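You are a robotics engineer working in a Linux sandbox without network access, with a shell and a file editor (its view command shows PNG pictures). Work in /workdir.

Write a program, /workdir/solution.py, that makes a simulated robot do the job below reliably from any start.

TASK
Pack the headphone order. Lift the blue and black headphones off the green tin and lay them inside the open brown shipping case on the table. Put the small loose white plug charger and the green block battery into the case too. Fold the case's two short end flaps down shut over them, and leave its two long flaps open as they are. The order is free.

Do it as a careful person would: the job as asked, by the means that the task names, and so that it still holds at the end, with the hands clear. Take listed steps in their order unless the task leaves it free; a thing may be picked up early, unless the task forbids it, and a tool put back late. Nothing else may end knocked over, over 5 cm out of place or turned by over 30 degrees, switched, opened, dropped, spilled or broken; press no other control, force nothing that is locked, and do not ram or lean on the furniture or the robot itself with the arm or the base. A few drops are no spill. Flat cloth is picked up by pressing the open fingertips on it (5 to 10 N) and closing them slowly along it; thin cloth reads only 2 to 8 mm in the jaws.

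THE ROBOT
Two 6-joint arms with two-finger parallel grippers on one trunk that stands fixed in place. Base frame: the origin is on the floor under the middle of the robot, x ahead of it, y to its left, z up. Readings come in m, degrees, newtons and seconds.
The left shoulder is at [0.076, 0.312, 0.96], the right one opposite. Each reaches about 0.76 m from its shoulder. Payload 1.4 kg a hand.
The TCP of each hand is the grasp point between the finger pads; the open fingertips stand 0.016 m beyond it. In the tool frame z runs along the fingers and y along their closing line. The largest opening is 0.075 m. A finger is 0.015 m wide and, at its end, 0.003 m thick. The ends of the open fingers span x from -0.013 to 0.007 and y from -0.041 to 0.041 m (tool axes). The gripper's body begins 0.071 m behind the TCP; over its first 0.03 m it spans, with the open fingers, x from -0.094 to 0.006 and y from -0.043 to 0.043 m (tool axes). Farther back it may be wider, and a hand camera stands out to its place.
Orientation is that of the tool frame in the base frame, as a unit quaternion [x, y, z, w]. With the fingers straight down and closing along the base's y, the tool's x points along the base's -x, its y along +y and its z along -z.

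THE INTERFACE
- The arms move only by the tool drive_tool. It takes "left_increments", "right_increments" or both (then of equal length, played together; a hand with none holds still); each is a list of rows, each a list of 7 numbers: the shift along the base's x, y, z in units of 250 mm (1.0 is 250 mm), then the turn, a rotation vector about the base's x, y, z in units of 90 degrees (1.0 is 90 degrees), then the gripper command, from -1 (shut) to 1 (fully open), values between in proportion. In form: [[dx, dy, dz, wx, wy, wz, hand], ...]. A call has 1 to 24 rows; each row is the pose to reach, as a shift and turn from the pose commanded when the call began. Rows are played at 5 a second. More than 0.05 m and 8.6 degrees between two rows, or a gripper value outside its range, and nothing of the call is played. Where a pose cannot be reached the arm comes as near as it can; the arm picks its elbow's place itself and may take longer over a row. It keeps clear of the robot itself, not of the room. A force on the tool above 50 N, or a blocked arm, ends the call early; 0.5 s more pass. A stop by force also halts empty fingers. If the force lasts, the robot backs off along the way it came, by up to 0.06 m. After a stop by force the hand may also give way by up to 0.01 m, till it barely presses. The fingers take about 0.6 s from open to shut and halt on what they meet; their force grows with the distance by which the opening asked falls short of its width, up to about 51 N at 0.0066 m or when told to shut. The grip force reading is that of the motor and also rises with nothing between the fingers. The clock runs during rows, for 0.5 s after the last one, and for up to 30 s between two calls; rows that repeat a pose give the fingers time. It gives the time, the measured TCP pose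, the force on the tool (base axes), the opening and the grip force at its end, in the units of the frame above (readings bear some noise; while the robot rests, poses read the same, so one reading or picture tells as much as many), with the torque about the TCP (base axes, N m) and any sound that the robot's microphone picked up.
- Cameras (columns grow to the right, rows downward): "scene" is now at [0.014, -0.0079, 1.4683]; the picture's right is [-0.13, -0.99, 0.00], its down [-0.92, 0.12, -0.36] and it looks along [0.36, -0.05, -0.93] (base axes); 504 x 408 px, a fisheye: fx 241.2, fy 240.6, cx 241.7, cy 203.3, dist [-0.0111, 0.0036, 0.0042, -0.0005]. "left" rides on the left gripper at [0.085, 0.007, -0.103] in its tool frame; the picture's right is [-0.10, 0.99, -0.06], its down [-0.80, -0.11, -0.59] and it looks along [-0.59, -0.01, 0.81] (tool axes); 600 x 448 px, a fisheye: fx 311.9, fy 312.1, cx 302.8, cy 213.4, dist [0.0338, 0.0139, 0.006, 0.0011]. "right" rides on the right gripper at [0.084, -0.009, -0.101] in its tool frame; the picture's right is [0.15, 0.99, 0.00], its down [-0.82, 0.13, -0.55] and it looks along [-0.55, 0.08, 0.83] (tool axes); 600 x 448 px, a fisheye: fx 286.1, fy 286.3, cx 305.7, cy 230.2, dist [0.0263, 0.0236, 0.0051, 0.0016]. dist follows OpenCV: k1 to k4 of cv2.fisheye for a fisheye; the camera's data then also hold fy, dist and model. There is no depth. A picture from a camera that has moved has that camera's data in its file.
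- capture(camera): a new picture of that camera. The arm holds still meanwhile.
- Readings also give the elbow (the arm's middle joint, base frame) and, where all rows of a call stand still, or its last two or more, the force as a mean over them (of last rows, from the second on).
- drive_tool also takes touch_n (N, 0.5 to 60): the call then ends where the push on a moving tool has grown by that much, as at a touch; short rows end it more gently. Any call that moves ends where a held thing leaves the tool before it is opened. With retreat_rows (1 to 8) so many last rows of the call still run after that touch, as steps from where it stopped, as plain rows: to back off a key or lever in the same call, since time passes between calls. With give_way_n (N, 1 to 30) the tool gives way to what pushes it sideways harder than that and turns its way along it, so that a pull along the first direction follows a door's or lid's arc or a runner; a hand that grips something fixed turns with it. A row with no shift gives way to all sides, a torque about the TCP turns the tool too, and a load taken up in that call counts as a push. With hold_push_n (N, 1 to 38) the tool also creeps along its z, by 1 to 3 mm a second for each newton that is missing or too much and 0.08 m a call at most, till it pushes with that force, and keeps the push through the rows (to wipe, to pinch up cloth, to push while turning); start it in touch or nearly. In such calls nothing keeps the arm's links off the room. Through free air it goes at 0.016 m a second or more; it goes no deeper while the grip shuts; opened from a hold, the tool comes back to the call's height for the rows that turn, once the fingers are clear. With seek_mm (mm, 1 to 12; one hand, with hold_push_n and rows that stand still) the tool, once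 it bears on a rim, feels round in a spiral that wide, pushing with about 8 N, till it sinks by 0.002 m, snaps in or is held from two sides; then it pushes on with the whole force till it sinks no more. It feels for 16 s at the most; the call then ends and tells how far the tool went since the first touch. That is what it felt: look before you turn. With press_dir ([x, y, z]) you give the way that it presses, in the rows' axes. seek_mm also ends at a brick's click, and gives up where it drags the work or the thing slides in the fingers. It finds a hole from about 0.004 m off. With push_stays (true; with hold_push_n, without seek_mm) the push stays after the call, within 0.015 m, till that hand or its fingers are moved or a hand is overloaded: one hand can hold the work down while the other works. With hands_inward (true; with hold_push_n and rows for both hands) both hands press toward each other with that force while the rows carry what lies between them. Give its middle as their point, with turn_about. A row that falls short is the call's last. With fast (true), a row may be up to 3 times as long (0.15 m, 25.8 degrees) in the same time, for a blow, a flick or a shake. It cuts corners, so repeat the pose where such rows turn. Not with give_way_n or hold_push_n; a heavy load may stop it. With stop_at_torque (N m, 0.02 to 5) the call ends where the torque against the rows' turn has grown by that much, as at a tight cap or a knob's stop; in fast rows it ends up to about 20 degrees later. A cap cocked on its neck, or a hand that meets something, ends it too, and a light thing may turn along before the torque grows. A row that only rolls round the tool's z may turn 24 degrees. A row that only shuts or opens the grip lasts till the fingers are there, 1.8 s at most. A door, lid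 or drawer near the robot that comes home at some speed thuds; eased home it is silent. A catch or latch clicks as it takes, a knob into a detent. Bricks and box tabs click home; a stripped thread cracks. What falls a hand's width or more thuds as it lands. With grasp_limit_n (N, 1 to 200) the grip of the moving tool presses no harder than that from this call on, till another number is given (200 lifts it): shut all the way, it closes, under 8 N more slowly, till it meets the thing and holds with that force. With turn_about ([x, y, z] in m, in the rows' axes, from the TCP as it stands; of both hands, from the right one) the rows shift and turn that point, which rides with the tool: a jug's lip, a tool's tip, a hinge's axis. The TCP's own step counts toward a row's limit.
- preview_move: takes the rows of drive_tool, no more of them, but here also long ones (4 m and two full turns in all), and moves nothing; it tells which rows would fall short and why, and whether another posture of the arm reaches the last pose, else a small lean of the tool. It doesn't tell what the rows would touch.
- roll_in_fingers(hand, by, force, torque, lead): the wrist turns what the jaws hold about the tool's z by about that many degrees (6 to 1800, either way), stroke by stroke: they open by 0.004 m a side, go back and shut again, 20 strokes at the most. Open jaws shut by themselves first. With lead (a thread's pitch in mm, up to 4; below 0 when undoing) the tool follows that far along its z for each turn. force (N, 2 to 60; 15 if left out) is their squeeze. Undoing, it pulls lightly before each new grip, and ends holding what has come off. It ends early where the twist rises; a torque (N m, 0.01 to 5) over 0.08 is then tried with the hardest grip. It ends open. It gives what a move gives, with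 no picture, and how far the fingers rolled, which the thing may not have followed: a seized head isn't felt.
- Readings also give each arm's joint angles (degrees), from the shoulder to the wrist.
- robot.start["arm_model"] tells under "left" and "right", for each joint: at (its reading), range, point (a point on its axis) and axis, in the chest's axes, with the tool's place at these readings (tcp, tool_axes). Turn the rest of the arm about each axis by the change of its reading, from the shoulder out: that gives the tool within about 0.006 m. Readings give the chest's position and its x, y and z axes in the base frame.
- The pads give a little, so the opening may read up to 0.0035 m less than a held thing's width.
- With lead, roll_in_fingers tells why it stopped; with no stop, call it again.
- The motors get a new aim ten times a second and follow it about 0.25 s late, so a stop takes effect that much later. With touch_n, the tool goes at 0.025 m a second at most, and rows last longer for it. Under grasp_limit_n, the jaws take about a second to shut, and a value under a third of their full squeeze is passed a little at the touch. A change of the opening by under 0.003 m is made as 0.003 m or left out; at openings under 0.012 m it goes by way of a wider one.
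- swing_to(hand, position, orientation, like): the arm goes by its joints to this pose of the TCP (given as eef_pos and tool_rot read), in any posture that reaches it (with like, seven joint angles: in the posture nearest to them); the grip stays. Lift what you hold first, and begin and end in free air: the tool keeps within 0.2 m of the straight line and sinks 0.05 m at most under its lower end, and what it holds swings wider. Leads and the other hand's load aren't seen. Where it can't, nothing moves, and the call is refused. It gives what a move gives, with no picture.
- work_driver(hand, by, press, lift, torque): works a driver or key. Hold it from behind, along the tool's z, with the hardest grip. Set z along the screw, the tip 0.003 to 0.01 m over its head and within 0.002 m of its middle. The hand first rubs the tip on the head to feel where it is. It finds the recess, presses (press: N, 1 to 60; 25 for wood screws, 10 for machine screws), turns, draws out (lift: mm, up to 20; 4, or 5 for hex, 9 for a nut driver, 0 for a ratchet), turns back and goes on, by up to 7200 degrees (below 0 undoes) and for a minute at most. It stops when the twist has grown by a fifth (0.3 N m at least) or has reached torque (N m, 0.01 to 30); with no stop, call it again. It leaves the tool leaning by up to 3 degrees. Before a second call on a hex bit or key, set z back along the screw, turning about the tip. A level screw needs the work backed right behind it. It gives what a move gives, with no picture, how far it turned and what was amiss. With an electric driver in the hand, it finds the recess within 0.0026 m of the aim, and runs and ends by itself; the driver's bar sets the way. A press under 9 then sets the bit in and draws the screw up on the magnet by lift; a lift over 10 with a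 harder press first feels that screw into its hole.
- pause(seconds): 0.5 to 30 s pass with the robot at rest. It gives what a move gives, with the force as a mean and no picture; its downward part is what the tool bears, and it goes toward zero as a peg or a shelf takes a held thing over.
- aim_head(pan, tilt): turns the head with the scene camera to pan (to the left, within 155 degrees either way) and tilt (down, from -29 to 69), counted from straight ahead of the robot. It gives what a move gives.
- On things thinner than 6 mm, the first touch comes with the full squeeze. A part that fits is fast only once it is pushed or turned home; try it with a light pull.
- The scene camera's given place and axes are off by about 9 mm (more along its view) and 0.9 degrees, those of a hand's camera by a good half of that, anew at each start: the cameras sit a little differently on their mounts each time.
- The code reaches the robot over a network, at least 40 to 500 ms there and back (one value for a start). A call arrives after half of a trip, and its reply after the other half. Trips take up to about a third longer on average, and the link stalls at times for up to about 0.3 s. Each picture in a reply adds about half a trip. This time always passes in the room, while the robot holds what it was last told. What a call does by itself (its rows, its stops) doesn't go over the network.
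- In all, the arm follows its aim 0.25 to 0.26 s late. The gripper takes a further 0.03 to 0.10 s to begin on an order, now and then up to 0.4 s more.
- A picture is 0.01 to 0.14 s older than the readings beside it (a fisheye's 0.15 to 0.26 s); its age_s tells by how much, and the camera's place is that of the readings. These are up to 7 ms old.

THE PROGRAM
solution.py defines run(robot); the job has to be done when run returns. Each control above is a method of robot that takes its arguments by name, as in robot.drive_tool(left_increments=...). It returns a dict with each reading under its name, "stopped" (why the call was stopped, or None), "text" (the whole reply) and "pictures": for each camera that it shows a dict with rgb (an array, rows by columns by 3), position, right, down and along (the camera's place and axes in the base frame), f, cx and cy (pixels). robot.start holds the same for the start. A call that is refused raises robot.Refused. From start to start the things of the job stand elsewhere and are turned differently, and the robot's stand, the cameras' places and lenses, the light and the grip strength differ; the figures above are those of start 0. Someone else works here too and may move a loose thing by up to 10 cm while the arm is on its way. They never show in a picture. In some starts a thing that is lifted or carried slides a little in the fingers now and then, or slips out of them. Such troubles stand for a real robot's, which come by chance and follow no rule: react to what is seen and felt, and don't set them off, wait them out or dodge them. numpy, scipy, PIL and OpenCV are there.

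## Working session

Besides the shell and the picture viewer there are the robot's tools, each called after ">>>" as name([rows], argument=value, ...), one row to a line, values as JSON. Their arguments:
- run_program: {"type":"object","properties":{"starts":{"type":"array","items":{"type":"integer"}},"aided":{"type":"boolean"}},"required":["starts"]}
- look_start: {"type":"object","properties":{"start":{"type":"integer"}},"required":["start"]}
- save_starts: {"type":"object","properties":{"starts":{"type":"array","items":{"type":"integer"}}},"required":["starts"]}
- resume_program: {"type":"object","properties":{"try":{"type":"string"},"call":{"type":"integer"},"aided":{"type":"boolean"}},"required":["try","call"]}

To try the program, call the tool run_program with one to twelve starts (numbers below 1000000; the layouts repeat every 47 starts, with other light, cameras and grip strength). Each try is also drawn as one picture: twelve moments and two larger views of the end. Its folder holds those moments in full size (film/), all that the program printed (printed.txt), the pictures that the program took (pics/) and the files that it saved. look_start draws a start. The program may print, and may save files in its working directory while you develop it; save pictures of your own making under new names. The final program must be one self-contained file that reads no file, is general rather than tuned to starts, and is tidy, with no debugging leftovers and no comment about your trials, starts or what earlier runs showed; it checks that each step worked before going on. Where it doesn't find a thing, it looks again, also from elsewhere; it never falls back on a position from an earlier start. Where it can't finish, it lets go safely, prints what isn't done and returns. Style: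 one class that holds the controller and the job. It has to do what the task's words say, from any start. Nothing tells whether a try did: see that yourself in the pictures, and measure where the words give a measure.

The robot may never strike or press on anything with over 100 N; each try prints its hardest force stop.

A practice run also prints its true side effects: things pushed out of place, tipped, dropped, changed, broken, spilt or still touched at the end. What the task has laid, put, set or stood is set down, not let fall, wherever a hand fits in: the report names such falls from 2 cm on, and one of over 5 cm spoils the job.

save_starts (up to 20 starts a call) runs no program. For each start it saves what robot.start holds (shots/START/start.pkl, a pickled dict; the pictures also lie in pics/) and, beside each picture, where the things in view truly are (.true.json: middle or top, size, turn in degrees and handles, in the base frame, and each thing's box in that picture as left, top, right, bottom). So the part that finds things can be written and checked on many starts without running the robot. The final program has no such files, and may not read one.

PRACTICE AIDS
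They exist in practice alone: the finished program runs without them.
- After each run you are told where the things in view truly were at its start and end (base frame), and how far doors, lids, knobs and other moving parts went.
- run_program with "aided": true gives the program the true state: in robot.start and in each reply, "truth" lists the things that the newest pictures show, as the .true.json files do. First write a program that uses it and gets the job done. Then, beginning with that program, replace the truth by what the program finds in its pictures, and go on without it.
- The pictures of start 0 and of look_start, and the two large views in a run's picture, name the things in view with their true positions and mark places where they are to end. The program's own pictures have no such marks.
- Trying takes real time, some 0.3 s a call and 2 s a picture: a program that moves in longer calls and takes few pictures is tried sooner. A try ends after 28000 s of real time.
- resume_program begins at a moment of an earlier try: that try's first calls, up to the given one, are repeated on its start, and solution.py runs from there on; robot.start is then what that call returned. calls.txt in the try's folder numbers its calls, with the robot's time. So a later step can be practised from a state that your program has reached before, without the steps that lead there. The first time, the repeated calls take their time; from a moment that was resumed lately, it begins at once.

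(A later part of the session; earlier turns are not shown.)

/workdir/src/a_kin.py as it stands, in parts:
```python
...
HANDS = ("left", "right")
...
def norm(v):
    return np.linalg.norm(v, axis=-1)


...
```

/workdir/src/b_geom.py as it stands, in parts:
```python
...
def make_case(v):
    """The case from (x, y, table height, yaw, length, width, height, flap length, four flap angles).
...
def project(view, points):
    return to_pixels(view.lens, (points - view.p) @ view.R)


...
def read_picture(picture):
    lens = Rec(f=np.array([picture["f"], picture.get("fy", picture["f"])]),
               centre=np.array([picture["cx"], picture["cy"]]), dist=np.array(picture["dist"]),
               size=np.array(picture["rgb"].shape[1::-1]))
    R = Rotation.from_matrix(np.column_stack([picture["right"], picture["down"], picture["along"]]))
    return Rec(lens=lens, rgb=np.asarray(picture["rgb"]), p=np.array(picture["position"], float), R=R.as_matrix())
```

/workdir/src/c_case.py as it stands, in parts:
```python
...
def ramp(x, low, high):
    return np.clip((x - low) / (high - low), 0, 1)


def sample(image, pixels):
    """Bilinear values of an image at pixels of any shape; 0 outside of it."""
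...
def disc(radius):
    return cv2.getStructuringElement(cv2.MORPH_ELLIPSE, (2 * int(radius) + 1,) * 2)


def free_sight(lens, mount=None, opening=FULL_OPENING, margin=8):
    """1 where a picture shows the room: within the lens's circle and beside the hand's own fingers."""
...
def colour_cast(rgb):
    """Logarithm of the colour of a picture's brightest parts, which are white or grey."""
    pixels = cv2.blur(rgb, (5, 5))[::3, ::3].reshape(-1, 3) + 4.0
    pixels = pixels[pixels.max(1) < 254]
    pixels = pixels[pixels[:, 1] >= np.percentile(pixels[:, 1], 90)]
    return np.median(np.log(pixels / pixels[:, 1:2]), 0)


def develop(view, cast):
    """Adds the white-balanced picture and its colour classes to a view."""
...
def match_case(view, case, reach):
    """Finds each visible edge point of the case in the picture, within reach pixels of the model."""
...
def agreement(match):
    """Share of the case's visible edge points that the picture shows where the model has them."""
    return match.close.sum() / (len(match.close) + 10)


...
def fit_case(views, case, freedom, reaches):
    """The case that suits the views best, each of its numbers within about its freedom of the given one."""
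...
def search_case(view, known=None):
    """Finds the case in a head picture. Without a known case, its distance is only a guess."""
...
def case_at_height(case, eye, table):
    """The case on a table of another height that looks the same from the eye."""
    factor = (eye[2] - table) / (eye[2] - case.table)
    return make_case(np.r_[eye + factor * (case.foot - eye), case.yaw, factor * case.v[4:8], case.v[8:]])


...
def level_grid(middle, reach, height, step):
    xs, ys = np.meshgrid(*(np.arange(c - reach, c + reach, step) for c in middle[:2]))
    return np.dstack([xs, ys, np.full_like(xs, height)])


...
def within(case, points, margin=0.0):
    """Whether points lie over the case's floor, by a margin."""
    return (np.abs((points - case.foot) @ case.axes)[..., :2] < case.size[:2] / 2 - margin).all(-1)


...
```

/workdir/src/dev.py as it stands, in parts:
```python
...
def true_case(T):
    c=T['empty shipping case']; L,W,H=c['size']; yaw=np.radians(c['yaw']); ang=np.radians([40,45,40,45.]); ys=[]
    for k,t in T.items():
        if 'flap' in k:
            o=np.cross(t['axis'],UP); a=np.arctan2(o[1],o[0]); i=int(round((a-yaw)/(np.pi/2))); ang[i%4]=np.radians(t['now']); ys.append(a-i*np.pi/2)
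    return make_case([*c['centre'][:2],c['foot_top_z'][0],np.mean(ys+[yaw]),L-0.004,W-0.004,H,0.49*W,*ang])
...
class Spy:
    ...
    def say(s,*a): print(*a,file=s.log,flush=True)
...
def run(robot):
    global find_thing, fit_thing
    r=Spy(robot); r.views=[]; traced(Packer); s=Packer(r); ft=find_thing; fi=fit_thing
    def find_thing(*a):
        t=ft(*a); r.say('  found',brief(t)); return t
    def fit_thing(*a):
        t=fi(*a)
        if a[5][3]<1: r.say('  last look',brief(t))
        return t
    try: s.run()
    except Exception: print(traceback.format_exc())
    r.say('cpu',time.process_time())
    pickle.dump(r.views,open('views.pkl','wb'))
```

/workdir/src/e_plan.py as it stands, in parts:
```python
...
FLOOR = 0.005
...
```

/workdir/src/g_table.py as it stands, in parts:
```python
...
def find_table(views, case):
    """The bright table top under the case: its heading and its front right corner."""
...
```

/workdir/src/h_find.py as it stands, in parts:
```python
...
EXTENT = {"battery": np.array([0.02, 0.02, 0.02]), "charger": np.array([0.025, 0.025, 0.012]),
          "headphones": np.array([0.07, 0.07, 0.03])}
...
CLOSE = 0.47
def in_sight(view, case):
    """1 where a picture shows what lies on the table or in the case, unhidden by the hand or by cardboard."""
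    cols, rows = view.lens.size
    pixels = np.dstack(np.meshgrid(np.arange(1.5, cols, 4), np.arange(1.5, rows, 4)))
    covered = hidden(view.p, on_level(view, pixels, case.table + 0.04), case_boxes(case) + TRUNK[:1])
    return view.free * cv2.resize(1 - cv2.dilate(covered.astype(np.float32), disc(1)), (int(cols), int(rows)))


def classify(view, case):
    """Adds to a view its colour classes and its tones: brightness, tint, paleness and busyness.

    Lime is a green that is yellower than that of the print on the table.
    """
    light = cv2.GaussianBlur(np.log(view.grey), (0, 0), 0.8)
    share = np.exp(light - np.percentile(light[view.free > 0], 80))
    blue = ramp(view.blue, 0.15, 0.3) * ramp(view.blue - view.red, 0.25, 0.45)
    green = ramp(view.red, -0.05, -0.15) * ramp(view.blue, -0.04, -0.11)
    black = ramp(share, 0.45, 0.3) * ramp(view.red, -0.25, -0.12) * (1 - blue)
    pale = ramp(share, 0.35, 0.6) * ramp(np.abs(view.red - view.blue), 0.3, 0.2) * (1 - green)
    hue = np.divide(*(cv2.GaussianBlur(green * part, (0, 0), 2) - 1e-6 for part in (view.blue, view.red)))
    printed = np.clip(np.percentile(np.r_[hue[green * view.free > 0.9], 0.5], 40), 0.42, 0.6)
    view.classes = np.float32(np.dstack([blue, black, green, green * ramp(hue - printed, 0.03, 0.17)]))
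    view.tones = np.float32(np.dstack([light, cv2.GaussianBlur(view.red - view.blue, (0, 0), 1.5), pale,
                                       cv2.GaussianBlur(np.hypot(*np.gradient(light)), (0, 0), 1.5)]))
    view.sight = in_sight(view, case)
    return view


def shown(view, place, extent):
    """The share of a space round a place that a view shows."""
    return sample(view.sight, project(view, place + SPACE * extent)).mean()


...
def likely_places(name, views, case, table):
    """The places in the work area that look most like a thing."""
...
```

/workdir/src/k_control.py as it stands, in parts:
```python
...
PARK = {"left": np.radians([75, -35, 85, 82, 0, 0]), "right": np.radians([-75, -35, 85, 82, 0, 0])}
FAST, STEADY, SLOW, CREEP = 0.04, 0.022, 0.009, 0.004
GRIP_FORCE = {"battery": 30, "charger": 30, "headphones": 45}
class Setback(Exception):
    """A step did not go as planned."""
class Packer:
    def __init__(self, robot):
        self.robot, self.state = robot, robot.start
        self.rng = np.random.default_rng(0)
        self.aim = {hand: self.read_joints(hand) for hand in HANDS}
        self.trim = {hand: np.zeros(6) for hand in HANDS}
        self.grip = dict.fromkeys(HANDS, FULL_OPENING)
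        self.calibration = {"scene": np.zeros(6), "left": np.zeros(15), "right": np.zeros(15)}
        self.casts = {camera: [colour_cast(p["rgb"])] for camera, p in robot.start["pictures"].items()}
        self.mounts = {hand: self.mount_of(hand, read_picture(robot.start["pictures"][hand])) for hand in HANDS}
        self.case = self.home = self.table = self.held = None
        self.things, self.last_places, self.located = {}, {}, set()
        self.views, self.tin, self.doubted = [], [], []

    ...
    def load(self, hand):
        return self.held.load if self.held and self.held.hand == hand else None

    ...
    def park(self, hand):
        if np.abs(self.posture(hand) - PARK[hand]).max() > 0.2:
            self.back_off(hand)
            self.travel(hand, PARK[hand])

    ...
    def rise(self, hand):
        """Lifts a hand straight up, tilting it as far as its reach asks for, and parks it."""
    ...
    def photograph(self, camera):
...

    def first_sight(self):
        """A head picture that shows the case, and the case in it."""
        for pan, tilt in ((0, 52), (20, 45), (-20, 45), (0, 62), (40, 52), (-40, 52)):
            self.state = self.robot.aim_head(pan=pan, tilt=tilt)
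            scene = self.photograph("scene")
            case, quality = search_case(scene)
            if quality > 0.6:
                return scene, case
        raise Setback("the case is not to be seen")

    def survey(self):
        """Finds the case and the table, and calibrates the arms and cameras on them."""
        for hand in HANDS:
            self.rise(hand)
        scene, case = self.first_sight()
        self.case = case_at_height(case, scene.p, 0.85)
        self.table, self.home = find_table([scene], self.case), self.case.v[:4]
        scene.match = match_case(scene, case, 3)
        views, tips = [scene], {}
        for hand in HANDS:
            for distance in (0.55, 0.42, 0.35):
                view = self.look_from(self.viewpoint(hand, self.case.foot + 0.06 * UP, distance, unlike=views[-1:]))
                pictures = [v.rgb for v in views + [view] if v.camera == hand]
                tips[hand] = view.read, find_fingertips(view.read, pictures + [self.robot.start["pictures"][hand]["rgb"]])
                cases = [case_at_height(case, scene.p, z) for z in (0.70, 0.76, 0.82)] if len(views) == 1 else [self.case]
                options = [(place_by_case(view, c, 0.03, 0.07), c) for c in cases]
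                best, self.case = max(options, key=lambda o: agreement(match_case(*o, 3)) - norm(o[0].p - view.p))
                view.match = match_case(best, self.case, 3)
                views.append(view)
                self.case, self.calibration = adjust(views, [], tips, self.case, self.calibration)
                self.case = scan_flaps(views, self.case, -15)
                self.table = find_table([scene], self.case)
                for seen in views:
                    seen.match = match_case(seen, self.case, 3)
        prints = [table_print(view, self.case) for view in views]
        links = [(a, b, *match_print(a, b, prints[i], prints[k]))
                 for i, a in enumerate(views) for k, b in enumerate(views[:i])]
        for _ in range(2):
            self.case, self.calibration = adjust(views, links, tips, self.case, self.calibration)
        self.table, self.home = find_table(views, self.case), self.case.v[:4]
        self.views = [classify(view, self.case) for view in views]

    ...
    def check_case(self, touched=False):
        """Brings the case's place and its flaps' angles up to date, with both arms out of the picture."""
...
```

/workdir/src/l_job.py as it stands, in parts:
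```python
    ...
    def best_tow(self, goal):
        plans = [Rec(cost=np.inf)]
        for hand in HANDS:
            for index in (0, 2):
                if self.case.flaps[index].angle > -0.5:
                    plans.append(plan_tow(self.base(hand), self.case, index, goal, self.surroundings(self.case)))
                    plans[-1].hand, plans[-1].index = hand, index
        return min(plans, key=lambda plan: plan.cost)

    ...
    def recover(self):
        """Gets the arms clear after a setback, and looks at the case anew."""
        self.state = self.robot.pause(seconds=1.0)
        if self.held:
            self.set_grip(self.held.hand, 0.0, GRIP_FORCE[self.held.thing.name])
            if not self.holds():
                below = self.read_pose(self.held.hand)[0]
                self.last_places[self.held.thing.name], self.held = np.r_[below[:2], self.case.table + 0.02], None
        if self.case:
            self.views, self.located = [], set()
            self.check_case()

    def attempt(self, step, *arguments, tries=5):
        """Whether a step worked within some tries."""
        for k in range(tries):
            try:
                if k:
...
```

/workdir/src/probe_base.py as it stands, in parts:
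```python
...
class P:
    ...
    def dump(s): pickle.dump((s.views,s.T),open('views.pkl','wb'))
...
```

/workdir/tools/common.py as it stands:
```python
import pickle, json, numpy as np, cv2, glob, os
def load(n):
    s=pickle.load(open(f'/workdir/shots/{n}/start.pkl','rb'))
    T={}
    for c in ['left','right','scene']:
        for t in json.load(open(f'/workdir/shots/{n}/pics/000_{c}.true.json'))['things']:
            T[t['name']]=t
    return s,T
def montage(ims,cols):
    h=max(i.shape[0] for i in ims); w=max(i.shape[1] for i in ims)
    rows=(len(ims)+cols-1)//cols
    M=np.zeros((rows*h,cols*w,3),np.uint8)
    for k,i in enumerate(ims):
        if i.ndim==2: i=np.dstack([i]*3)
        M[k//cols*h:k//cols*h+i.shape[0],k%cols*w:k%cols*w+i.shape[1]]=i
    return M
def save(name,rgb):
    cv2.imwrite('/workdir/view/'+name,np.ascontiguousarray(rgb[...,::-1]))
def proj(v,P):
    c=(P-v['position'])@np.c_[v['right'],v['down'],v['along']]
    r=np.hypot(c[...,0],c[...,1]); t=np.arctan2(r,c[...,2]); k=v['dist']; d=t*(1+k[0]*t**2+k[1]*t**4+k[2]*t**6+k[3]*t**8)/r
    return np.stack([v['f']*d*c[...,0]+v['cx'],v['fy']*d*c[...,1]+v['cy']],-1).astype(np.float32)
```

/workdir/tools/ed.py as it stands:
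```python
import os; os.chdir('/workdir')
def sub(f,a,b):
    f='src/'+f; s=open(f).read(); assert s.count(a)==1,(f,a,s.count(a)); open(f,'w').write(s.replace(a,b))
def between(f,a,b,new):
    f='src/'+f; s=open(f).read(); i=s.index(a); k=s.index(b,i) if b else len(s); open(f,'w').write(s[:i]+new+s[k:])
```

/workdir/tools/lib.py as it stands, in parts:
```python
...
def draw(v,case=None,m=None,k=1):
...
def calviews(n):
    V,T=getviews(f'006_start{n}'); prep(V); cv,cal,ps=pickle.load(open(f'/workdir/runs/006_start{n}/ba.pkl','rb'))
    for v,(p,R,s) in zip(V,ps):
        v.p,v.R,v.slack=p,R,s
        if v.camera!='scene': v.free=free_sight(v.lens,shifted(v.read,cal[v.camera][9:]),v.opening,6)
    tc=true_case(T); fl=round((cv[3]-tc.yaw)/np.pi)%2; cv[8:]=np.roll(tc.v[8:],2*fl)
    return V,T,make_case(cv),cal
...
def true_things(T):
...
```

```bash
cd /workdir/tools; cat > t_err.py <<'EOF'
from lib import *
def case_error(case,tc):
    d=case.v-tc.v; fl=round(d[3]/np.pi)%2; d[3]=(d[3]+np.pi/2)%np.pi-np.pi/2; d[8:]=np.roll(case.v[8:],2*fl)-tc.v[8:]
    return (d[:3]*1000).round().astype(int),np.degrees(d[3]).round(1),(d[4:8]*1000).round().astype(int),np.degrees(d[8:]).round().astype(int)
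if __name__=='__main__':
  for run in sys.argv[1:]:
    try: D=pickle.load(open(f'/workdir/runs/{run}/views.pkl','rb'))
    except Exception: print(run,'none'); continue
    k=[i for i,d in enumerate(D) if d['camera']!='scene'][5]+1
    T=D[-1]['T']; tc=true_case(T)
    print(run,*case_error(make_case(D[k]['case']),true_case(D[k]['T'])),'inside',[n[0] for n,t in true_things(T).items() if within(tc,t.middle)])
EOF
python t_err.py $(cd ../runs; ls -d 009* 010* 011*)
```

```text
009_start0 [ 1 -2  4] -0.3 [-3 -3 -2 -1] [0 0 1 0] inside ['h', 'c', 'b']
009_start3 [1 0 5] 0.3 [-5 -4 -3 -1] [ 0 -1  1  0] inside ['h', 'c', 'b']
009_start5 [ 4 -2  6] -0.1 [-6 -6 -4 -2] [ 0 -1  0  0] inside ['h', 'c', 'b']
009_start7 [1 2 6] -0.0 [-4 -3 -3 -1] [ 1 -1  0  0] inside ['h', 'c', 'b']
010_start30 [ 0 -1  6] 0.1 [-3 -4 -1 -1] [1 0 0 0] inside ['h', 'c', 'b']
010_start39 [-1  1  8] -0.3 [-3 -4 -2 -2] [ 0  0  0 -1] inside ['h', 'c', 'b']
010_start40 [1 0 2] 0.1 [-3 -3 -1 -1] [ 0  0  0 -1] inside ['h', 'c', 'b']
010_start41 [2 2 1] 0.5 [-2 -2 -1 -1] [1 0 0 0] inside ['h', 'c', 'b']
010_start44 [2 1 2] -0.3 [-1 -2  0  0] [0 0 0 0] inside ['h', 'b']
010_start46 [-2  0  6] -0.2 [-4 -4 -1 -1] [1 0 0 0] inside ['h', 'b']
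011_start10 [2 2 3] -0.2 [-2 -3 -1 -1] [0 0 0 0] inside ['h', 'c', 'b']
011_start11 [0 4 7] 0.1 [-3 -2 -2 -1] [ 0 -1  0  0] inside ['h', 'c', 'b']
011_start12 [ 1 -1  2] 0.4 [-1 -2 -1  0] [ 0  0  0 -1] inside ['h', 'c', 'b']
011_start13 none
011_start14 [ 0 -1  6] 0.2 [-4 -5 -2 -1] [  0 -13   1  -1] inside ['h', 'c', 'b']
011_start15 none
011_start16 [  30 -577   98] -19.5 [-222 -171  -76  -86] [ 43  36 -58  14] inside []
011_start2 [0 3 8] 0.4 [-2 -2 -3 -1] [ 0  0  0 -1] inside ['h', 'c', 'b']
011_start4 [1 1 5] 0.2 [-2 -2 -2  0] [ 0  0  0 -1] inside ['h', 'c', 'b']
011_start6 [1 2 1] 0.2 [-2 -2  0 -1] [0 0 0 0] inside ['h', 'c', 'b']
011_start8 [-1  1  4] 0.3 [-3 -2 -1 -1] [1 1 0 0] inside ['h', 'c', 'b']
011_start9 [ 4 -3  3] -0.4 [-5 -6 -2 -1] [1 0 0 0] inside ['h', 'c', 'b']
```

```bash
cd /workdir; sed -n '1,42p;60,270p' src/c_case.py
```

```text
# ---------------------------------------------------------------- pictures
FINGER_HULL = np.array([[0.004, 0, 0.016], [0.004, 0.004, 0.016], [0.004, 0.031, -0.048],
                        [0.004, 0.031, -0.062], [0.004, 0, -0.062], [-0.09, 0, -0.055], [-0.09, 0.02, -0.07]])
CORNERS = np.array([[x, y, z] for x in (-1, 1) for y in (-1, 1) for z in (-1, 1)], float)


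def ramp(x, low, high):
    return np.clip((x - low) / (high - low), 0, 1)


def sample(image, pixels):
    """Bilinear values of an image at pixels of any shape; 0 outside of it."""
    flat = np.asarray(pixels, np.float32).reshape(-1, 2)
    grid = np.zeros((len(flat) // 1024 + 1, 1024, 2), np.float32)
    grid.reshape(-1, 2)[:len(flat)] = flat
    values = cv2.remap(image, grid, None, cv2.INTER_LINEAR).reshape((-1,) + image.shape[2:])
    return values[:len(flat)].reshape(np.shape(pixels)[:-1] + image.shape[2:])


def fill_hull(mask, pixels, value=1):
    hull = cv2.convexHull(np.round(np.reshape(pixels, (-1, 2)) * 8).astype(np.int32))
    return cv2.fillConvexPoly(mask, hull, value, shift=3)


def disc(radius):
    return cv2.getStructuringElement(cv2.MORPH_ELLIPSE, (2 * int(radius) + 1,) * 2)


def free_sight(lens, mount=None, opening=FULL_OPENING, margin=8):
    """1 where a picture shows the room: within the lens's circle and beside the hand's own fingers."""
    cols, rows = lens.size
    blocked = np.ones((rows, cols), np.uint8)
    cv2.circle(blocked, tuple(int(c) for c in lens.centre), int((1.1 if mount is None else 1.2) * lens.f[0]), 0, -1)
    if mount is not None:
        finger = FINGER_HULL + [0, opening / 2, 0]
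        for part in (finger, finger * [1, -1, 1], CORNERS * [0.05, 0.05, 0.02] + [-0.044, 0, -0.08]):
            fill_hull(blocked, project(mount, (part[:, None] + part) / 2))
    return 1 - cv2.dilate(blocked, disc(margin)).astype(np.float32)


def solve(residuals, x, scale, rounds=2):
    """Gauss-Newton steps; residuals(x) gives robustly weighted and plain residuals, in deviations."""
    x = np.array(x, float)
    for _ in range(rounds):
        robust, plain = residuals(x)
        weight = np.r_[1 / np.sqrt(1 + (robust / 0.6) ** 2), np.ones(len(plain))]
        r = np.r_[robust, plain]
        J = np.column_stack([np.concatenate(residuals(x + d)) - r for d in np.diag(scale) * 1e-3]) * 1e3
        J *= weight[:, None]
        x -= scale * np.linalg.solve(J.T @ J + 1e-3 * np.eye(len(x)), J.T @ (r * weight))
    return x


def edge_frames(view, points, directions):
    """Pixels of edge points, with the edge's tangent and normal in the picture."""
    pixels = project(view, points)
    tangent = unit(project(view, points + 0.001 * directions) - pixels)
    return pixels, tangent, tangent[..., ::-1] * [1, -1]


def profiles(image, pixels, tangent, normal, offsets, width=2.0):
    """Picture values across edges, averaged over a short way along them."""
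    line = pixels[:, None] + offsets[:, None] * normal[:, None]
    return sum(sample(image, line + t * width * tangent[:, None]) for t in (-1, -0.5, 0, 0.5, 1)) / 5


def peaks(score, offsets):
    """Place (to a part of a step) and height of each row's highest value."""
    best = score[:, 1:-1].argmax(1) + 1
    a, b, c = (score[np.arange(len(score)), best + k] for k in (-1, 0, 1))
    part = np.clip((a - c) / np.minimum(2 * (a - 2 * b + c), -1e-9), -0.5, 0.5)
    return offsets[best] + part * (offsets[1] - offsets[0]), b


TIP_OUTLINE = np.array([[-0.030, 0.0375, -0.014], [-0.006, 0.0375, 0.016], [0.004, 0.0375, 0.016],
                        [0.004, 0.0405, 0.016], [0.004, 0.0485, -0.012]])
TIP_POINTS = np.array([[0.004, 0.039, 0.016], [0.004, -0.039, 0.016]])


def find_fingertips(mount, pictures):
    """Pixels of the two open fingertips, from the mean of a hand camera's pictures."""
    mean = cv2.GaussianBlur(np.mean([np.log(p.mean(2) + 10) for p in pictures], 0).astype(np.float32), (0, 0), 0.8)
    shifts = np.stack(np.meshgrid(np.arange(-30, 31.0), np.arange(-30, 31.0)), -1).reshape(-1, 1, 2)
    t = np.linspace(0.05, 0.95, 10)[:, None, None]
    tips = []
    for side, tip in zip((1, -1), TIP_POINTS):
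        outline = TIP_OUTLINE * [1, side, 1]
        span = np.diff(outline, axis=0)
        pixels, _, normal = edge_frames(mount, outline[:-1] + t * span, unit(span))
        pixels, normal = pixels.reshape(-1, 2) + shifts, 1.5 * side * normal.reshape(-1, 2)
        score = np.tanh(3 * (sample(mean, pixels + normal) - sample(mean, pixels - normal))).mean(1)
        tips.append(project(mount, tip) + shifts[score.argmax(), 0])
    return np.array(tips)


# ---------------------------------------------------------------- finding the case
def case_edges(case, count=12):
    """Points along the case's edges, and the edges' directions."""
    lines = []
    for f in case.flaps:
        a, b, tip = f.corner * f.side, f.half * f.side, f.hinge + f.length * f.up
        foot, floor = f.wall + 0.5 * CARD * f.out, f.wall + CARD * (1.5 * UP - 0.8 * f.out)
        lines += [(tip - b, tip + b), (f.hinge - b, tip - b), (f.hinge + b, tip + b), (f.hinge - a, f.hinge + a),
                  (f.wall - a, f.hinge - a), (foot - a, foot + a), (floor - a, floor + a)]
    lines = np.array(lines)
    t = (np.arange(count)[:, None] + 0.7) / (count + 0.4)
    span = lines[:, 1] - lines[:, 0]
    return (lines[:, None, 0] + t * span[:, None]).reshape(-1, 3), np.repeat(unit(span), count, 0)


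def visible_edges(view, case, count=12):
    """Edge points in sight; normals of outline points look away from the cardboard."""
    points, directions = case_edges(case, count)
    pixels, tangent, normal = edge_frames(view, points, directions)
    boxes = [(m, axes, np.array(half) - 0.8 * CARD) for m, axes, half in case_boxes(case)]
    index = np.flatnonzero((sample(view.free, pixels) > 0.99) & ~hidden(view.p, points, boxes, 0.0015))
    pixels, tangent, normal = pixels[index], tangent[index], normal[index]
    solid = case_boxes(case)[4:] + [(case.foot + UP * case.size[2] / 2, case.axes, case.size / 2 + CARD)]
    scale = view.lens.f[0] / norm(points[index] - view.p)
    aside = normal * 0.007 * scale[:, None]
    ahead, behind = hidden(view.p, view.p + 2 * rays(view, np.array([pixels + aside, pixels - aside])), solid)
    normal[ahead & ~behind] *= -1
    return index, pixels, tangent, normal, ahead != behind, scale


def match_case(view, case, reach):
    """Finds each visible edge point of the case in the picture, within reach pixels of the model."""
    index, pixels, tangent, normal, outline, scale = visible_edges(view, case)
    offsets = np.arange(-reach - 4, reach + 5.0)
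    colour, brown, free = (profiles(image, pixels, tangent, normal, offsets)
                           for image in (view.colour, view.brown, view.free))
    slope = norm(np.gradient(colour, axis=1))
    contrast = slope / (ndimage.maximum_filter1d(norm(colour), 9, 1) + 20)
    leaving = ndimage.correlate1d(brown, np.array([1, 1, 1, 0, 0, 0, -1, -1, -1]) / 3, 1)
    kind = np.where(outline[:, None], ramp(leaving, 0.1, 0.5), ramp(ndimage.uniform_filter1d(brown, 9, 1), 0.4, 0.7))
    if reach > 12:
        kind *= outline[:, None]
    score = kind * np.sqrt(contrast) * (ndimage.minimum_filter1d(free, 7, 1) > 0.99)
    score *= np.exp(-0.5 * (offsets / (reach + 1)) ** 2)
    shift, height = peaks(score[:, 3:-3], offsets[3:-3])
    shift -= outline * 0.65 * CARD * scale
    found = height > 0.09
    close = found & (np.abs(shift) < 2.0)
    return Rec(index=index[found], normal=normal[found], pixels=(pixels + shift[:, None] * normal)[found],
               seen=index, close=close, outline=outline)


def edge_misfit(view, points, match):
    return ((project(view, points[match.index]) - match.pixels) * match.normal).sum(1)


def shifted(view, d):
    """The view with its camera moved by d[:3] and turned by d[3:]."""
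    return Rec(**{**vars(view), "p": view.p + d[:3], "R": turn(d[3:]) @ view.R})


def agreement(match):
    """Share of the case's visible edge points that the picture shows where the model has them."""
    return match.close.sum() / (len(match.close) + 10)


def carton_misfit(v):
    """How far a case is from a usual carton, whose flaps are half as long as it is wide."""
    return np.array([(v[5] / v[4] - 0.8) / 0.04, (v[6] / v[4] - 0.37) / 0.03, (v[7] / v[5] - 0.5) / 0.015])


def fit_case(views, case, freedom, reaches):
    """The case that suits the views best, each of its numbers within about its freedom of the given one."""
    start, freedom = case.v, np.asarray(freedom) + 1e-6
    for reach in reaches:
        matches = [match_case(view, case, reach) for view in views]

        def residuals(v):
            points = case_edges(make_case(v))[0]
            edges = np.concatenate([edge_misfit(view, points, m) for view, m in zip(views, matches)])
            return edges / (reach / 2), np.r_[(v - start) / freedom, carton_misfit(v)]

        case = make_case(solve(residuals, case.v, freedom, 1))
    return case, np.mean([agreement(match_case(view, case, 3)) for view in views])


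def search_case(view, known=None):
    """Finds the case in a head picture. Without a known case, its distance is only a guess."""
    table = 0.76 if known is None else known.table
    xs, ys = np.meshgrid(np.arange(0.1, 1.15, 0.005), np.arange(-0.9, 0.9, 0.005))
    level = np.dstack([xs, ys, np.full_like(xs, table + 0.13)])
    brown = (sample(view.brown * view.free, project(view, level)) > 0.5).astype(np.uint8)
    labels, count = ndimage.label(cv2.morphologyEx(brown, cv2.MORPH_OPEN, disc(5)))
    areas = np.bincount(labels.ravel())[1:] * 0.005 ** 2
    best = (None, 0.0)
    for label in np.argsort(-areas)[:3]:
        if areas[label] < 0.03 or best[1] > 0.8:
            break
        middle = level[labels == label + 1].mean(0)
        size = 0.79 * np.sqrt(areas[label]) * np.array([1, 0.8, 0.37, 0.4]) if known is None else known.v[4:8]
        freedom = np.r_[0.1, 0.1, 0, 0.5, np.full(4, 0.05 if known is None else 0), 0.4, 0.1, 0.4, 0.1]
        angles = np.radians([35, 45, 35, 45]) if known is None else known.v[8:]
        yaws = np.radians(np.arange(0, 180, 15)) if known is None else known.yaw + np.radians([-30, -10, 10, 30])
        for yaw in yaws:
            guess = make_case(np.r_[middle[:2], table, yaw, size, angles])
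            best = max(best, fit_case([view], guess, freedom, (20, 20, 14, 14, 8, 8, 5, 5, 3)), key=lambda b: b[1])
    return best


def case_at_height(case, eye, table):
    """The case on a table of another height that looks the same from the eye."""
    factor = (eye[2] - table) / (eye[2] - case.table)
    return make_case(np.r_[eye + factor * (case.foot - eye), case.yaw, factor * case.v[4:8], case.v[8:]])


def place_by_case(view, case, shift, angle):
    """The view with its camera put where the case's edges say, within about a shift and an angle."""
    points, freedom, d = case_edges(case)[0], np.repeat([shift, angle], 3), np.zeros(6)
    for reach in (40, 40, 25, 15, 8, 8, 4, 3) if angle > 0.03 else (14, 8, 4, 3):
        match = match_case(shifted(view, d), case, reach)
        d = solve(lambda x: (edge_misfit(shifted(view, x), points, match) / (reach / 2), x / freedom), d, freedom)
    return shifted(view, d)


# ---------------------------------------------------------------- calibration
# A hand's numbers: six joint offsets, a shift of its base, a shift and a turn of its camera's mount.
ARM_FREEDOM = np.r_[np.radians([0.6, 0.6, 0.6, 2, 2, 2]), np.repeat([0.008, 0.004, 0.006], 3)]
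HEAD_FREEDOM = np.array([0.005, 0.005, 0.009, 0.009, 0.009, 0.009])
VIEW_FREEDOM = np.repeat([0.0015, 0.004], 3)
WORKING_POSTURE = np.radians([0, 20, 90, 60, 0, 0])


def place_view(view, calibration):
    """Sets where a view's camera truly was, from what was read and from the calibration."""
    x = calibration[view.camera]
    if view.camera == "scene":
        p, R = view.read.p + view.read.R @ x[:3], view.read.R @ turn(x[3:])
    else:
        tcp, tool, _ = forward(TURRET[view.camera] + x[6:9], view.q + x[:6])
        p, R = tcp + tool @ (view.read.p + x[9:12]), tool @ turn(x[12:]) @ view.read.R
    view.p, view.R = p + view.slack[:3], turn(view.slack[3:]) @ R
    return view


def past_boxes(view, boxes, margin=3):
    """1 where a view's picture is free of the boxes and of the hand."""
    covered = np.zeros(view.free.shape, np.uint8)
    for middle, axes, half in boxes:
        half, long_axis = np.asarray(half), np.eye(3)[np.argmax(half)]
        for part in np.linspace(-0.8, 0.8, 5):
            corners = middle + ((CORNERS * (1 - 0.8 * long_axis) + part * long_axis) * half) @ axes.T
            points = ((corners[:, None] + corners) / 2).reshape(-1, 3)
            points = points[unit(points - view.p) @ view.R[:, 2] > 0.1]
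            if len(points):
                fill_hull(covered, project(view, points))
    return view.free * (1 - cv2.dilate(covered, disc(margin)))
```

```bash
cd /workdir/tools; cat > t.py <<'EOF'
from lib import *
D=pickle.load(open('/workdir/runs/011_start16/views.pkl','rb'))[:8]; ims=[]
for i,d in enumerate(D[:7]):
    v=Rec(**d); v.free=v.free.astype(np.float32); develop(v,v.cast)
    ims.append(cv2.resize(draw(v,make_case(D[i+1]['case'])),(375,280),interpolation=cv2.INTER_AREA)); print(v.n,v.camera,D[i+1]['case'],v.cast)
print(true_case(D[0]['T']).v)
save('a.png',montage(ims,4))
EOF
python t.py
```

```text
7 scene [ 0.641 -0.826  0.85   1.118  0.117  0.094  0.043  0.047  0.452  0.808  1.2    0.826] [-0.071  0.     0.08 ]
11 left [ 0.611 -0.801  0.856  1.118  0.112  0.088  0.042  0.044 -0.288  0.814  1.073  1.154] [-0.052  0.     0.1  ]
14 left [ 0.569 -0.71   0.915  1.081  0.095  0.077  0.035  0.038  0.935  0.921  1.073  1.145] [-0.046  0.     0.091]
18 left [ 0.565 -0.693  0.917  1.061  0.092  0.076  0.036  0.038  1.019  0.977  1.073  1.26 ] [-0.052  0.     0.09 ]
23 right [ 0.56  -0.686  0.923  1.043  0.089  0.075  0.037  0.037  1.073  1.005  1.073  1.314] [-0.1    0.    -0.017]
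27 right [ 0.571 -0.689  0.913  1.036  0.089  0.078  0.038  0.038  1.073  1.011  1.073  1.388] [-0.106  0.    -0.011]
31 right [ 0.569 -0.699  0.901  1.012  0.088  0.078  0.038  0.038 -0.328  1.033  1.279  1.406] [-0.106  0.    -0.011]
[ 0.539 -0.122  0.803 -1.789  0.31   0.249  0.114  0.124  0.524  0.785  0.693  0.787]
```

View /workdir/view/a.png

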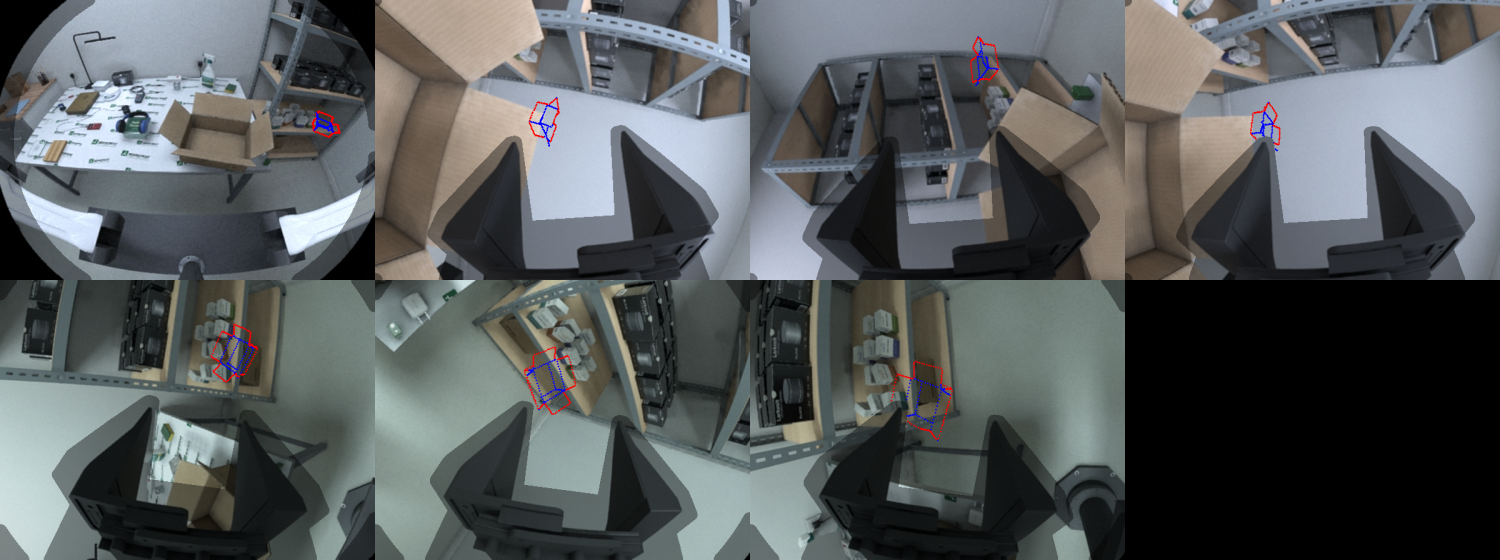

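```bash
cd /workdir/tools; cat > /tmp/e.py <<'EOF'
exec(open('/workdir/tools/ed.py').read())
between('c_case.py','def search_case','def case_at_height','''def search_case(view, known=None):
    """Finds the case among the widest brown patches of a head picture. Unless it is known, its distance is a guess."""
    table, step = 0.76 if known is None else known.table, 0.005
    level = level_grid(np.array([0.6, 0, 0]), 0.9, table + 0.13, step)
    brown = np.uint8(sample(view.brown * view.free, project(view, level)) > 0.5)
    width = ndimage.distance_transform_edt(ndimage.binary_fill_holes(cv2.morphologyEx(brown, cv2.MORPH_OPEN, disc(3))))
    freedom = np.r_[0.1, 0.1, 0, 0.5, np.full(4, 0.05 if known is None else 0), 0.4, 0.1, 0.4, 0.1]
    yaws = np.radians(np.arange(0, 180, 15)) if known is None else known.yaw + np.radians([-30, -10, 10, 30])
    best = (None, 0.0)
    for _ in range(3):
        radius, middle = width.max() * step, level.reshape(-1, 3)[width.argmax()]
        if radius < 0.06 or best[1] > 0.8:
            break
        width[norm(level - middle) < 0.6 * radius] = 0
        usual = np.r_[np.clip(1.75 * radius, 0.26, 0.36) * np.array([1, 0.8, 0.37, 0.4]), np.radians([35, 45, 35, 45])]
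        for yaw in yaws:
            guess = make_case(np.r_[middle[:2], table, yaw, usual if known is None else known.v[4:]])
            case, quality = fit_case([view], guess, freedom, (20, 20, 14, 14, 8, 8, 5, 5, 3))
            if quality > best[1] and 0.2 < case.size[0] < 0.45:
                best = case, quality
    return best


''')
EOF
python /tmp/e.py; grep -n -A6 "^def level_grid" ../src/c_case.py; grep -n -A32 "^def scan_flaps" ../src/c_case.py; cat > t_search.py <<'EOF'
from t_err import *
for a in sys.argv[1:]:
    if a.isdigit():
        s,T=load(int(a)); v=read_picture(s['pictures']['scene'])
    else:
        f=sorted(glob.glob(f'/workdir/runs/{a}/pics/*scene.png'))
        try: d=pickle.load(open(f'/workdir/runs/{a}/views.pkl','rb'))[0]
        except Exception: continue
        v=Rec(**d); T=d['T']
    v.free=free_sight(v.lens); develop(v,colour_cast(v.rgb))
    if 'empty shipping case' not in T: continue
    t0=time.time(); c,q=search_case(v); tc=true_case(T)
    if c is None: print(a,'NONE',end='; '); continue
    e=case_error(case_at_height(c,v.p,tc.table),tc); bad=norm(e[0])>40 or abs(e[1])>6
    print(a.split('start')[-1],'%.2f'%q,*(('BAD',*e[:2]) if bad else ()),end='; ',flush=True)
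EOF
python t_search.py $(cd ../runs; ls -d 009* 010* 011*) > /tmp/s1.txt & python t_search.py $(seq 0 46) > /tmp/s2.txt; wait; cat /tmp/s1.txt; echo; echo; cat /tmp/s2.txt
```

```text
273:def level_grid(middle, reach, height, step):
274-    xs, ys = np.meshgrid(*(np.arange(c - reach, c + reach, step) for c in middle[:2]))
275-    return np.dstack([xs, ys, np.full_like(xs, height)])
276-
277-
278-def table_print(view, case):
279-    """The table's printed pattern as seen from straight above, and where the view shows it."""
387:def scan_flaps(views, case, lowest=-90):
388-    """The case with each short flap at the angle, from the lowest in degrees on, that suits the views best."""
389-    angles = np.radians(np.arange(lowest - 3, 66, 3))
390-    for index in (0, 2):
391-        misfits = sum(flap_misfits(view, case, index, angles) for view in views)
392-        case = with_flap(case, index, peaks(-misfits[None], angles)[0][0])
393-    return case
0 0.95; 3 0.95; 5 0.94; 7 0.93; 30 0.95; 39 0.92; 40 0.94; 41 0.91; 44 0.94; 46 0.91; 10 0.94; 11 0.94; 12 0.95; 14 0.90; 16 0.89; 2 0.93; 4 0.92; 6 0.93; 8 0.88; 9 0.95; 

0 0.94; 1 0.92; 2 0.71; 3 0.95; 4 0.92; 5 0.46 BAD [372  75   0] 77.4; 6 0.92; 7 0.90; 8 0.79; 9 0.95; 10 0.93; 11 0.74; 12 0.90; 13 0.69; 14 0.90; 15 0.93; 16 0.91; 17 0.65; 18 0.94; 19 0.94; 20 0.88; 21 0.92; 22 0.94; 23 0.77; 24 0.79; 25 0.76; 26 0.89; 27 0.95; 28 0.89; 29 0.90; 30 0.95; 31 0.93; 32 0.80; 33 0.94; 34 0.93 BAD [ 35 -27   0] 0.2; 35 0.95; 36 0.90; 37 0.92; 38 0.94; 39 0.93; 40 0.95; 41 0.92; 42 0.92; 43 0.88; 44 0.42 BAD [ 187 -113    0] 45.1; 45 0.81; 46 0.55 BAD [252 -96   0] -83.7; 
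```

```bash
cd /workdir/tools; cat > /tmp/e.py <<'EOF'
exec(open('/workdir/tools/ed.py').read())
between('k_control.py','    def first_sight','    def survey','''    def first_sight(self):
        """A head picture that shows the case, and the case in it."""
        for pan, tilt in self.head_poses:
            self.state = self.robot.aim_head(pan=pan, tilt=tilt)
            scene = self.photograph("scene")
            case, quality = search_case(scene)
            if quality > 0.72:
                return scene, case
        raise Setback("the case is not to be seen")

''')
sub('k_control.py','''        for hand in HANDS:
            self.rise(hand)
        scene, case = self.first_sight()
''','''        if self.case is None:
            for hand in HANDS:
                self.rise(hand)
        self.calibration = {camera: 0 * x for camera, x in self.calibration.items()}
        scene, case = self.first_sight()
''')
sub('k_control.py','''        self.table, self.home = find_table(views, self.case), self.case.v[:4]
''','''        if np.mean([agreement(match_case(view, self.case, 3)) for view in views]) < 0.55:
            self.case = case_at_height(case, scene.p, 0.85)
            raise Setback("the cameras do not agree on the case")
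        self.table, self.home = find_table(views, self.case), self.case.v[:4]
''')
sub('k_control.py','''self.table, self.home = find_table([scene], self.case), self.case.v[:4]''','''self.table = find_table([scene], self.case)''')
sub('k_control.py','''        self.case = self.home =''','''        self.head_poses = iter(HEAD_POSES)
        self.case = self.home =''')
sub('k_control.py','''FAST, STEADY,''','''HEAD_POSES = [(0, 52), (15, 55), (-15, 55), (0, 62), (0, 45), (30, 52), (-30, 52)]
FAST, STEADY,''')
sub('l_job.py','''        if self.case:
            self.views, self.located = [], set()
            self.check_case()
''','''        self.views, self.located = [], set()
        if self.home is not None:
            self.check_case()
        elif self.case:
            for hand in HANDS:
                self.park(hand)
''')
between('h_find.py','def classify','def shown','''def classify(view, case):
    """A view as colour classes, tones (brightness, tint, paleness, busyness) and grain (the edges' doubled directions).

    Lime is a green that is yellower than that of the print on the table.
    """
    light = cv2.GaussianBlur(np.log(view.grey), (0, 0), 0.8)
    share = np.exp(light - np.percentile(light[view.free > 0], 80))
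    blue = ramp(view.blue, 0.15, 0.3) * ramp(view.blue - view.red, 0.25, 0.45)
    green = ramp(view.red, -0.05, -0.15) * ramp(view.blue, -0.04, -0.11)
    black = ramp(share, 0.45, 0.3) * ramp(view.red, -0.25, -0.12) * (1 - blue)
    pale = ramp(share, 0.25, 0.45) * ramp(np.abs(view.red - view.blue), 0.3, 0.2) * (1 - green)
    hue = np.divide(*(cv2.GaussianBlur(green * part, (0, 0), 2) - 1e-6 for part in (view.blue, view.red)))
    printed = np.clip(np.percentile(np.r_[hue[green * view.free > 0.9], 0.5], 40), 0.42, 0.6)
    down, right = np.gradient(cv2.GaussianBlur(light, (0, 0), 0.8))
    grain = np.dstack([right ** 2 - down ** 2, 2 * right * down]) / (right ** 2 + down ** 2 + 1e-4)[..., None]
    return Rec(lens=view.lens, p=view.p, R=view.R, red=view.red, sight=in_sight(view, case),
               grain=cv2.GaussianBlur(grain, (0, 0), 1),
               classes=np.float32(np.dstack([blue, black, green, green * ramp(hue - printed, 0.03, 0.17)])),
               tones=np.float32(np.dstack([light, cv2.GaussianBlur(view.red - view.blue, (0, 0), 1.5), pale,
                                           cv2.GaussianBlur(np.hypot(*np.gradient(light)), (0, 0), 1.5)])))


''')
sub('dev.py',"r.say('cpu',time.process_time())","import resource; r.say('cpu',time.process_time(),'MB',resource.getrusage(resource.RUSAGE_SELF).ru_maxrss/1024)")
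EOF
python /tmp/e.py
cat > mkdata.py <<'EOF'
from lib import *
def cut(v,P,r=0.085):
    c=project(v,P[None])[0]; k=int(r*v.lens.f[0]/norm(P-v.p))+5; a=np.maximum(c.astype(int)-k,0); b=c.astype(int)+k
    w=Rec(p=v.p,R=v.R,lens=Rec(f=v.lens.f,dist=v.lens.dist,centre=v.lens.centre-a))
    for n in ('sight','tones','grain','rgb','classes'): setattr(w,n,np.ascontiguousarray(getattr(v,n)[a[1]:b[1],a[0]:b[0]]).astype(np.uint8 if n=='rgb' else np.float16))
    return w
pos,neg=[],[]; rng=np.random.default_rng(0)
for run in sys.argv[2:]:
    if run.startswith('006'):
        V,T,case,_=calviews(int(run[9:]))
        for i,v in enumerate(V): v.T,v.case,v.n=T,case,i
    else:
        try: D=pickle.load(open(f'/workdir/runs/{run}/views.pkl','rb'))
        except Exception: continue
        def gen():
            for d in D[7:]:
                v=Rec(**d); v.free=v.free.astype(np.float32); develop(v,v.cast); v.case=make_case(v.case); yield v
        V=gen()
    nn=[]
    for v in V:
        th=true_things(v.T).get('charger')
        if v.camera=='scene' or th is None: continue
        w=classify(v,v.case); w.rgb=v.rgb; P=th.middle
        if norm(v.p-P)<CLOSE and shown(w,P,EXTENT['charger'])>0.7 and P[2]<v.case.table+0.025:
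            pos.append(Rec(view=cut(w,P),u=np.r_[P[:2],v.case.table+FLOOR*within(v.case,P),th.v[3],th.v[5]/0.035],tag=f'{run[1:3]}.{run[9:]}.{v.n}',inside=within(v.case,P),v=th.v))
        if len(nn)<40:
          for p in likely_places('charger',[w],v.case,Rec(corner=v.case.foot-[0.25,0.6,0],axes=np.eye(3))):
            if norm((p-P)[:2])>0.06 and norm(v.p-p)<CLOSE and shown(w,p,EXTENT['charger'])>0.6:
                u=np.r_[p[:2],v.case.table,0,1.05]; t=fit_thing('charger',[w],v.case,0,u,[0.015,0.015,0.002,3.5,0.17])
                nn.append(Rec(view=cut(w,p),u=u,q=t.quality,tag=f'{run[1:3]}.{run[9:]}.{v.n}'))
    nn.sort(key=lambda x:-x.q); neg+=nn[:4]+nn[4::4]
print(len(pos),len(neg)); pickle.dump((pos,neg),open(sys.argv[1],'wb'))
EOF
python mkdata.py /tmp/d1.pkl $(cd ../runs; ls -d 006* 008* 009*) & python mkdata.py /tmp/d2.pkl $(cd ../runs; ls -d 010* 011* | grep -v start16); wait; ls -la /tmp/d?.pkl
```

```text
130 191
106 232
-rw-r--r-- 1 agent agent 219440473 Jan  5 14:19 /tmp/d1.pkl
-rw-r--r-- 1 agent agent 261098248 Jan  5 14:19 /tmp/d2.pkl
```

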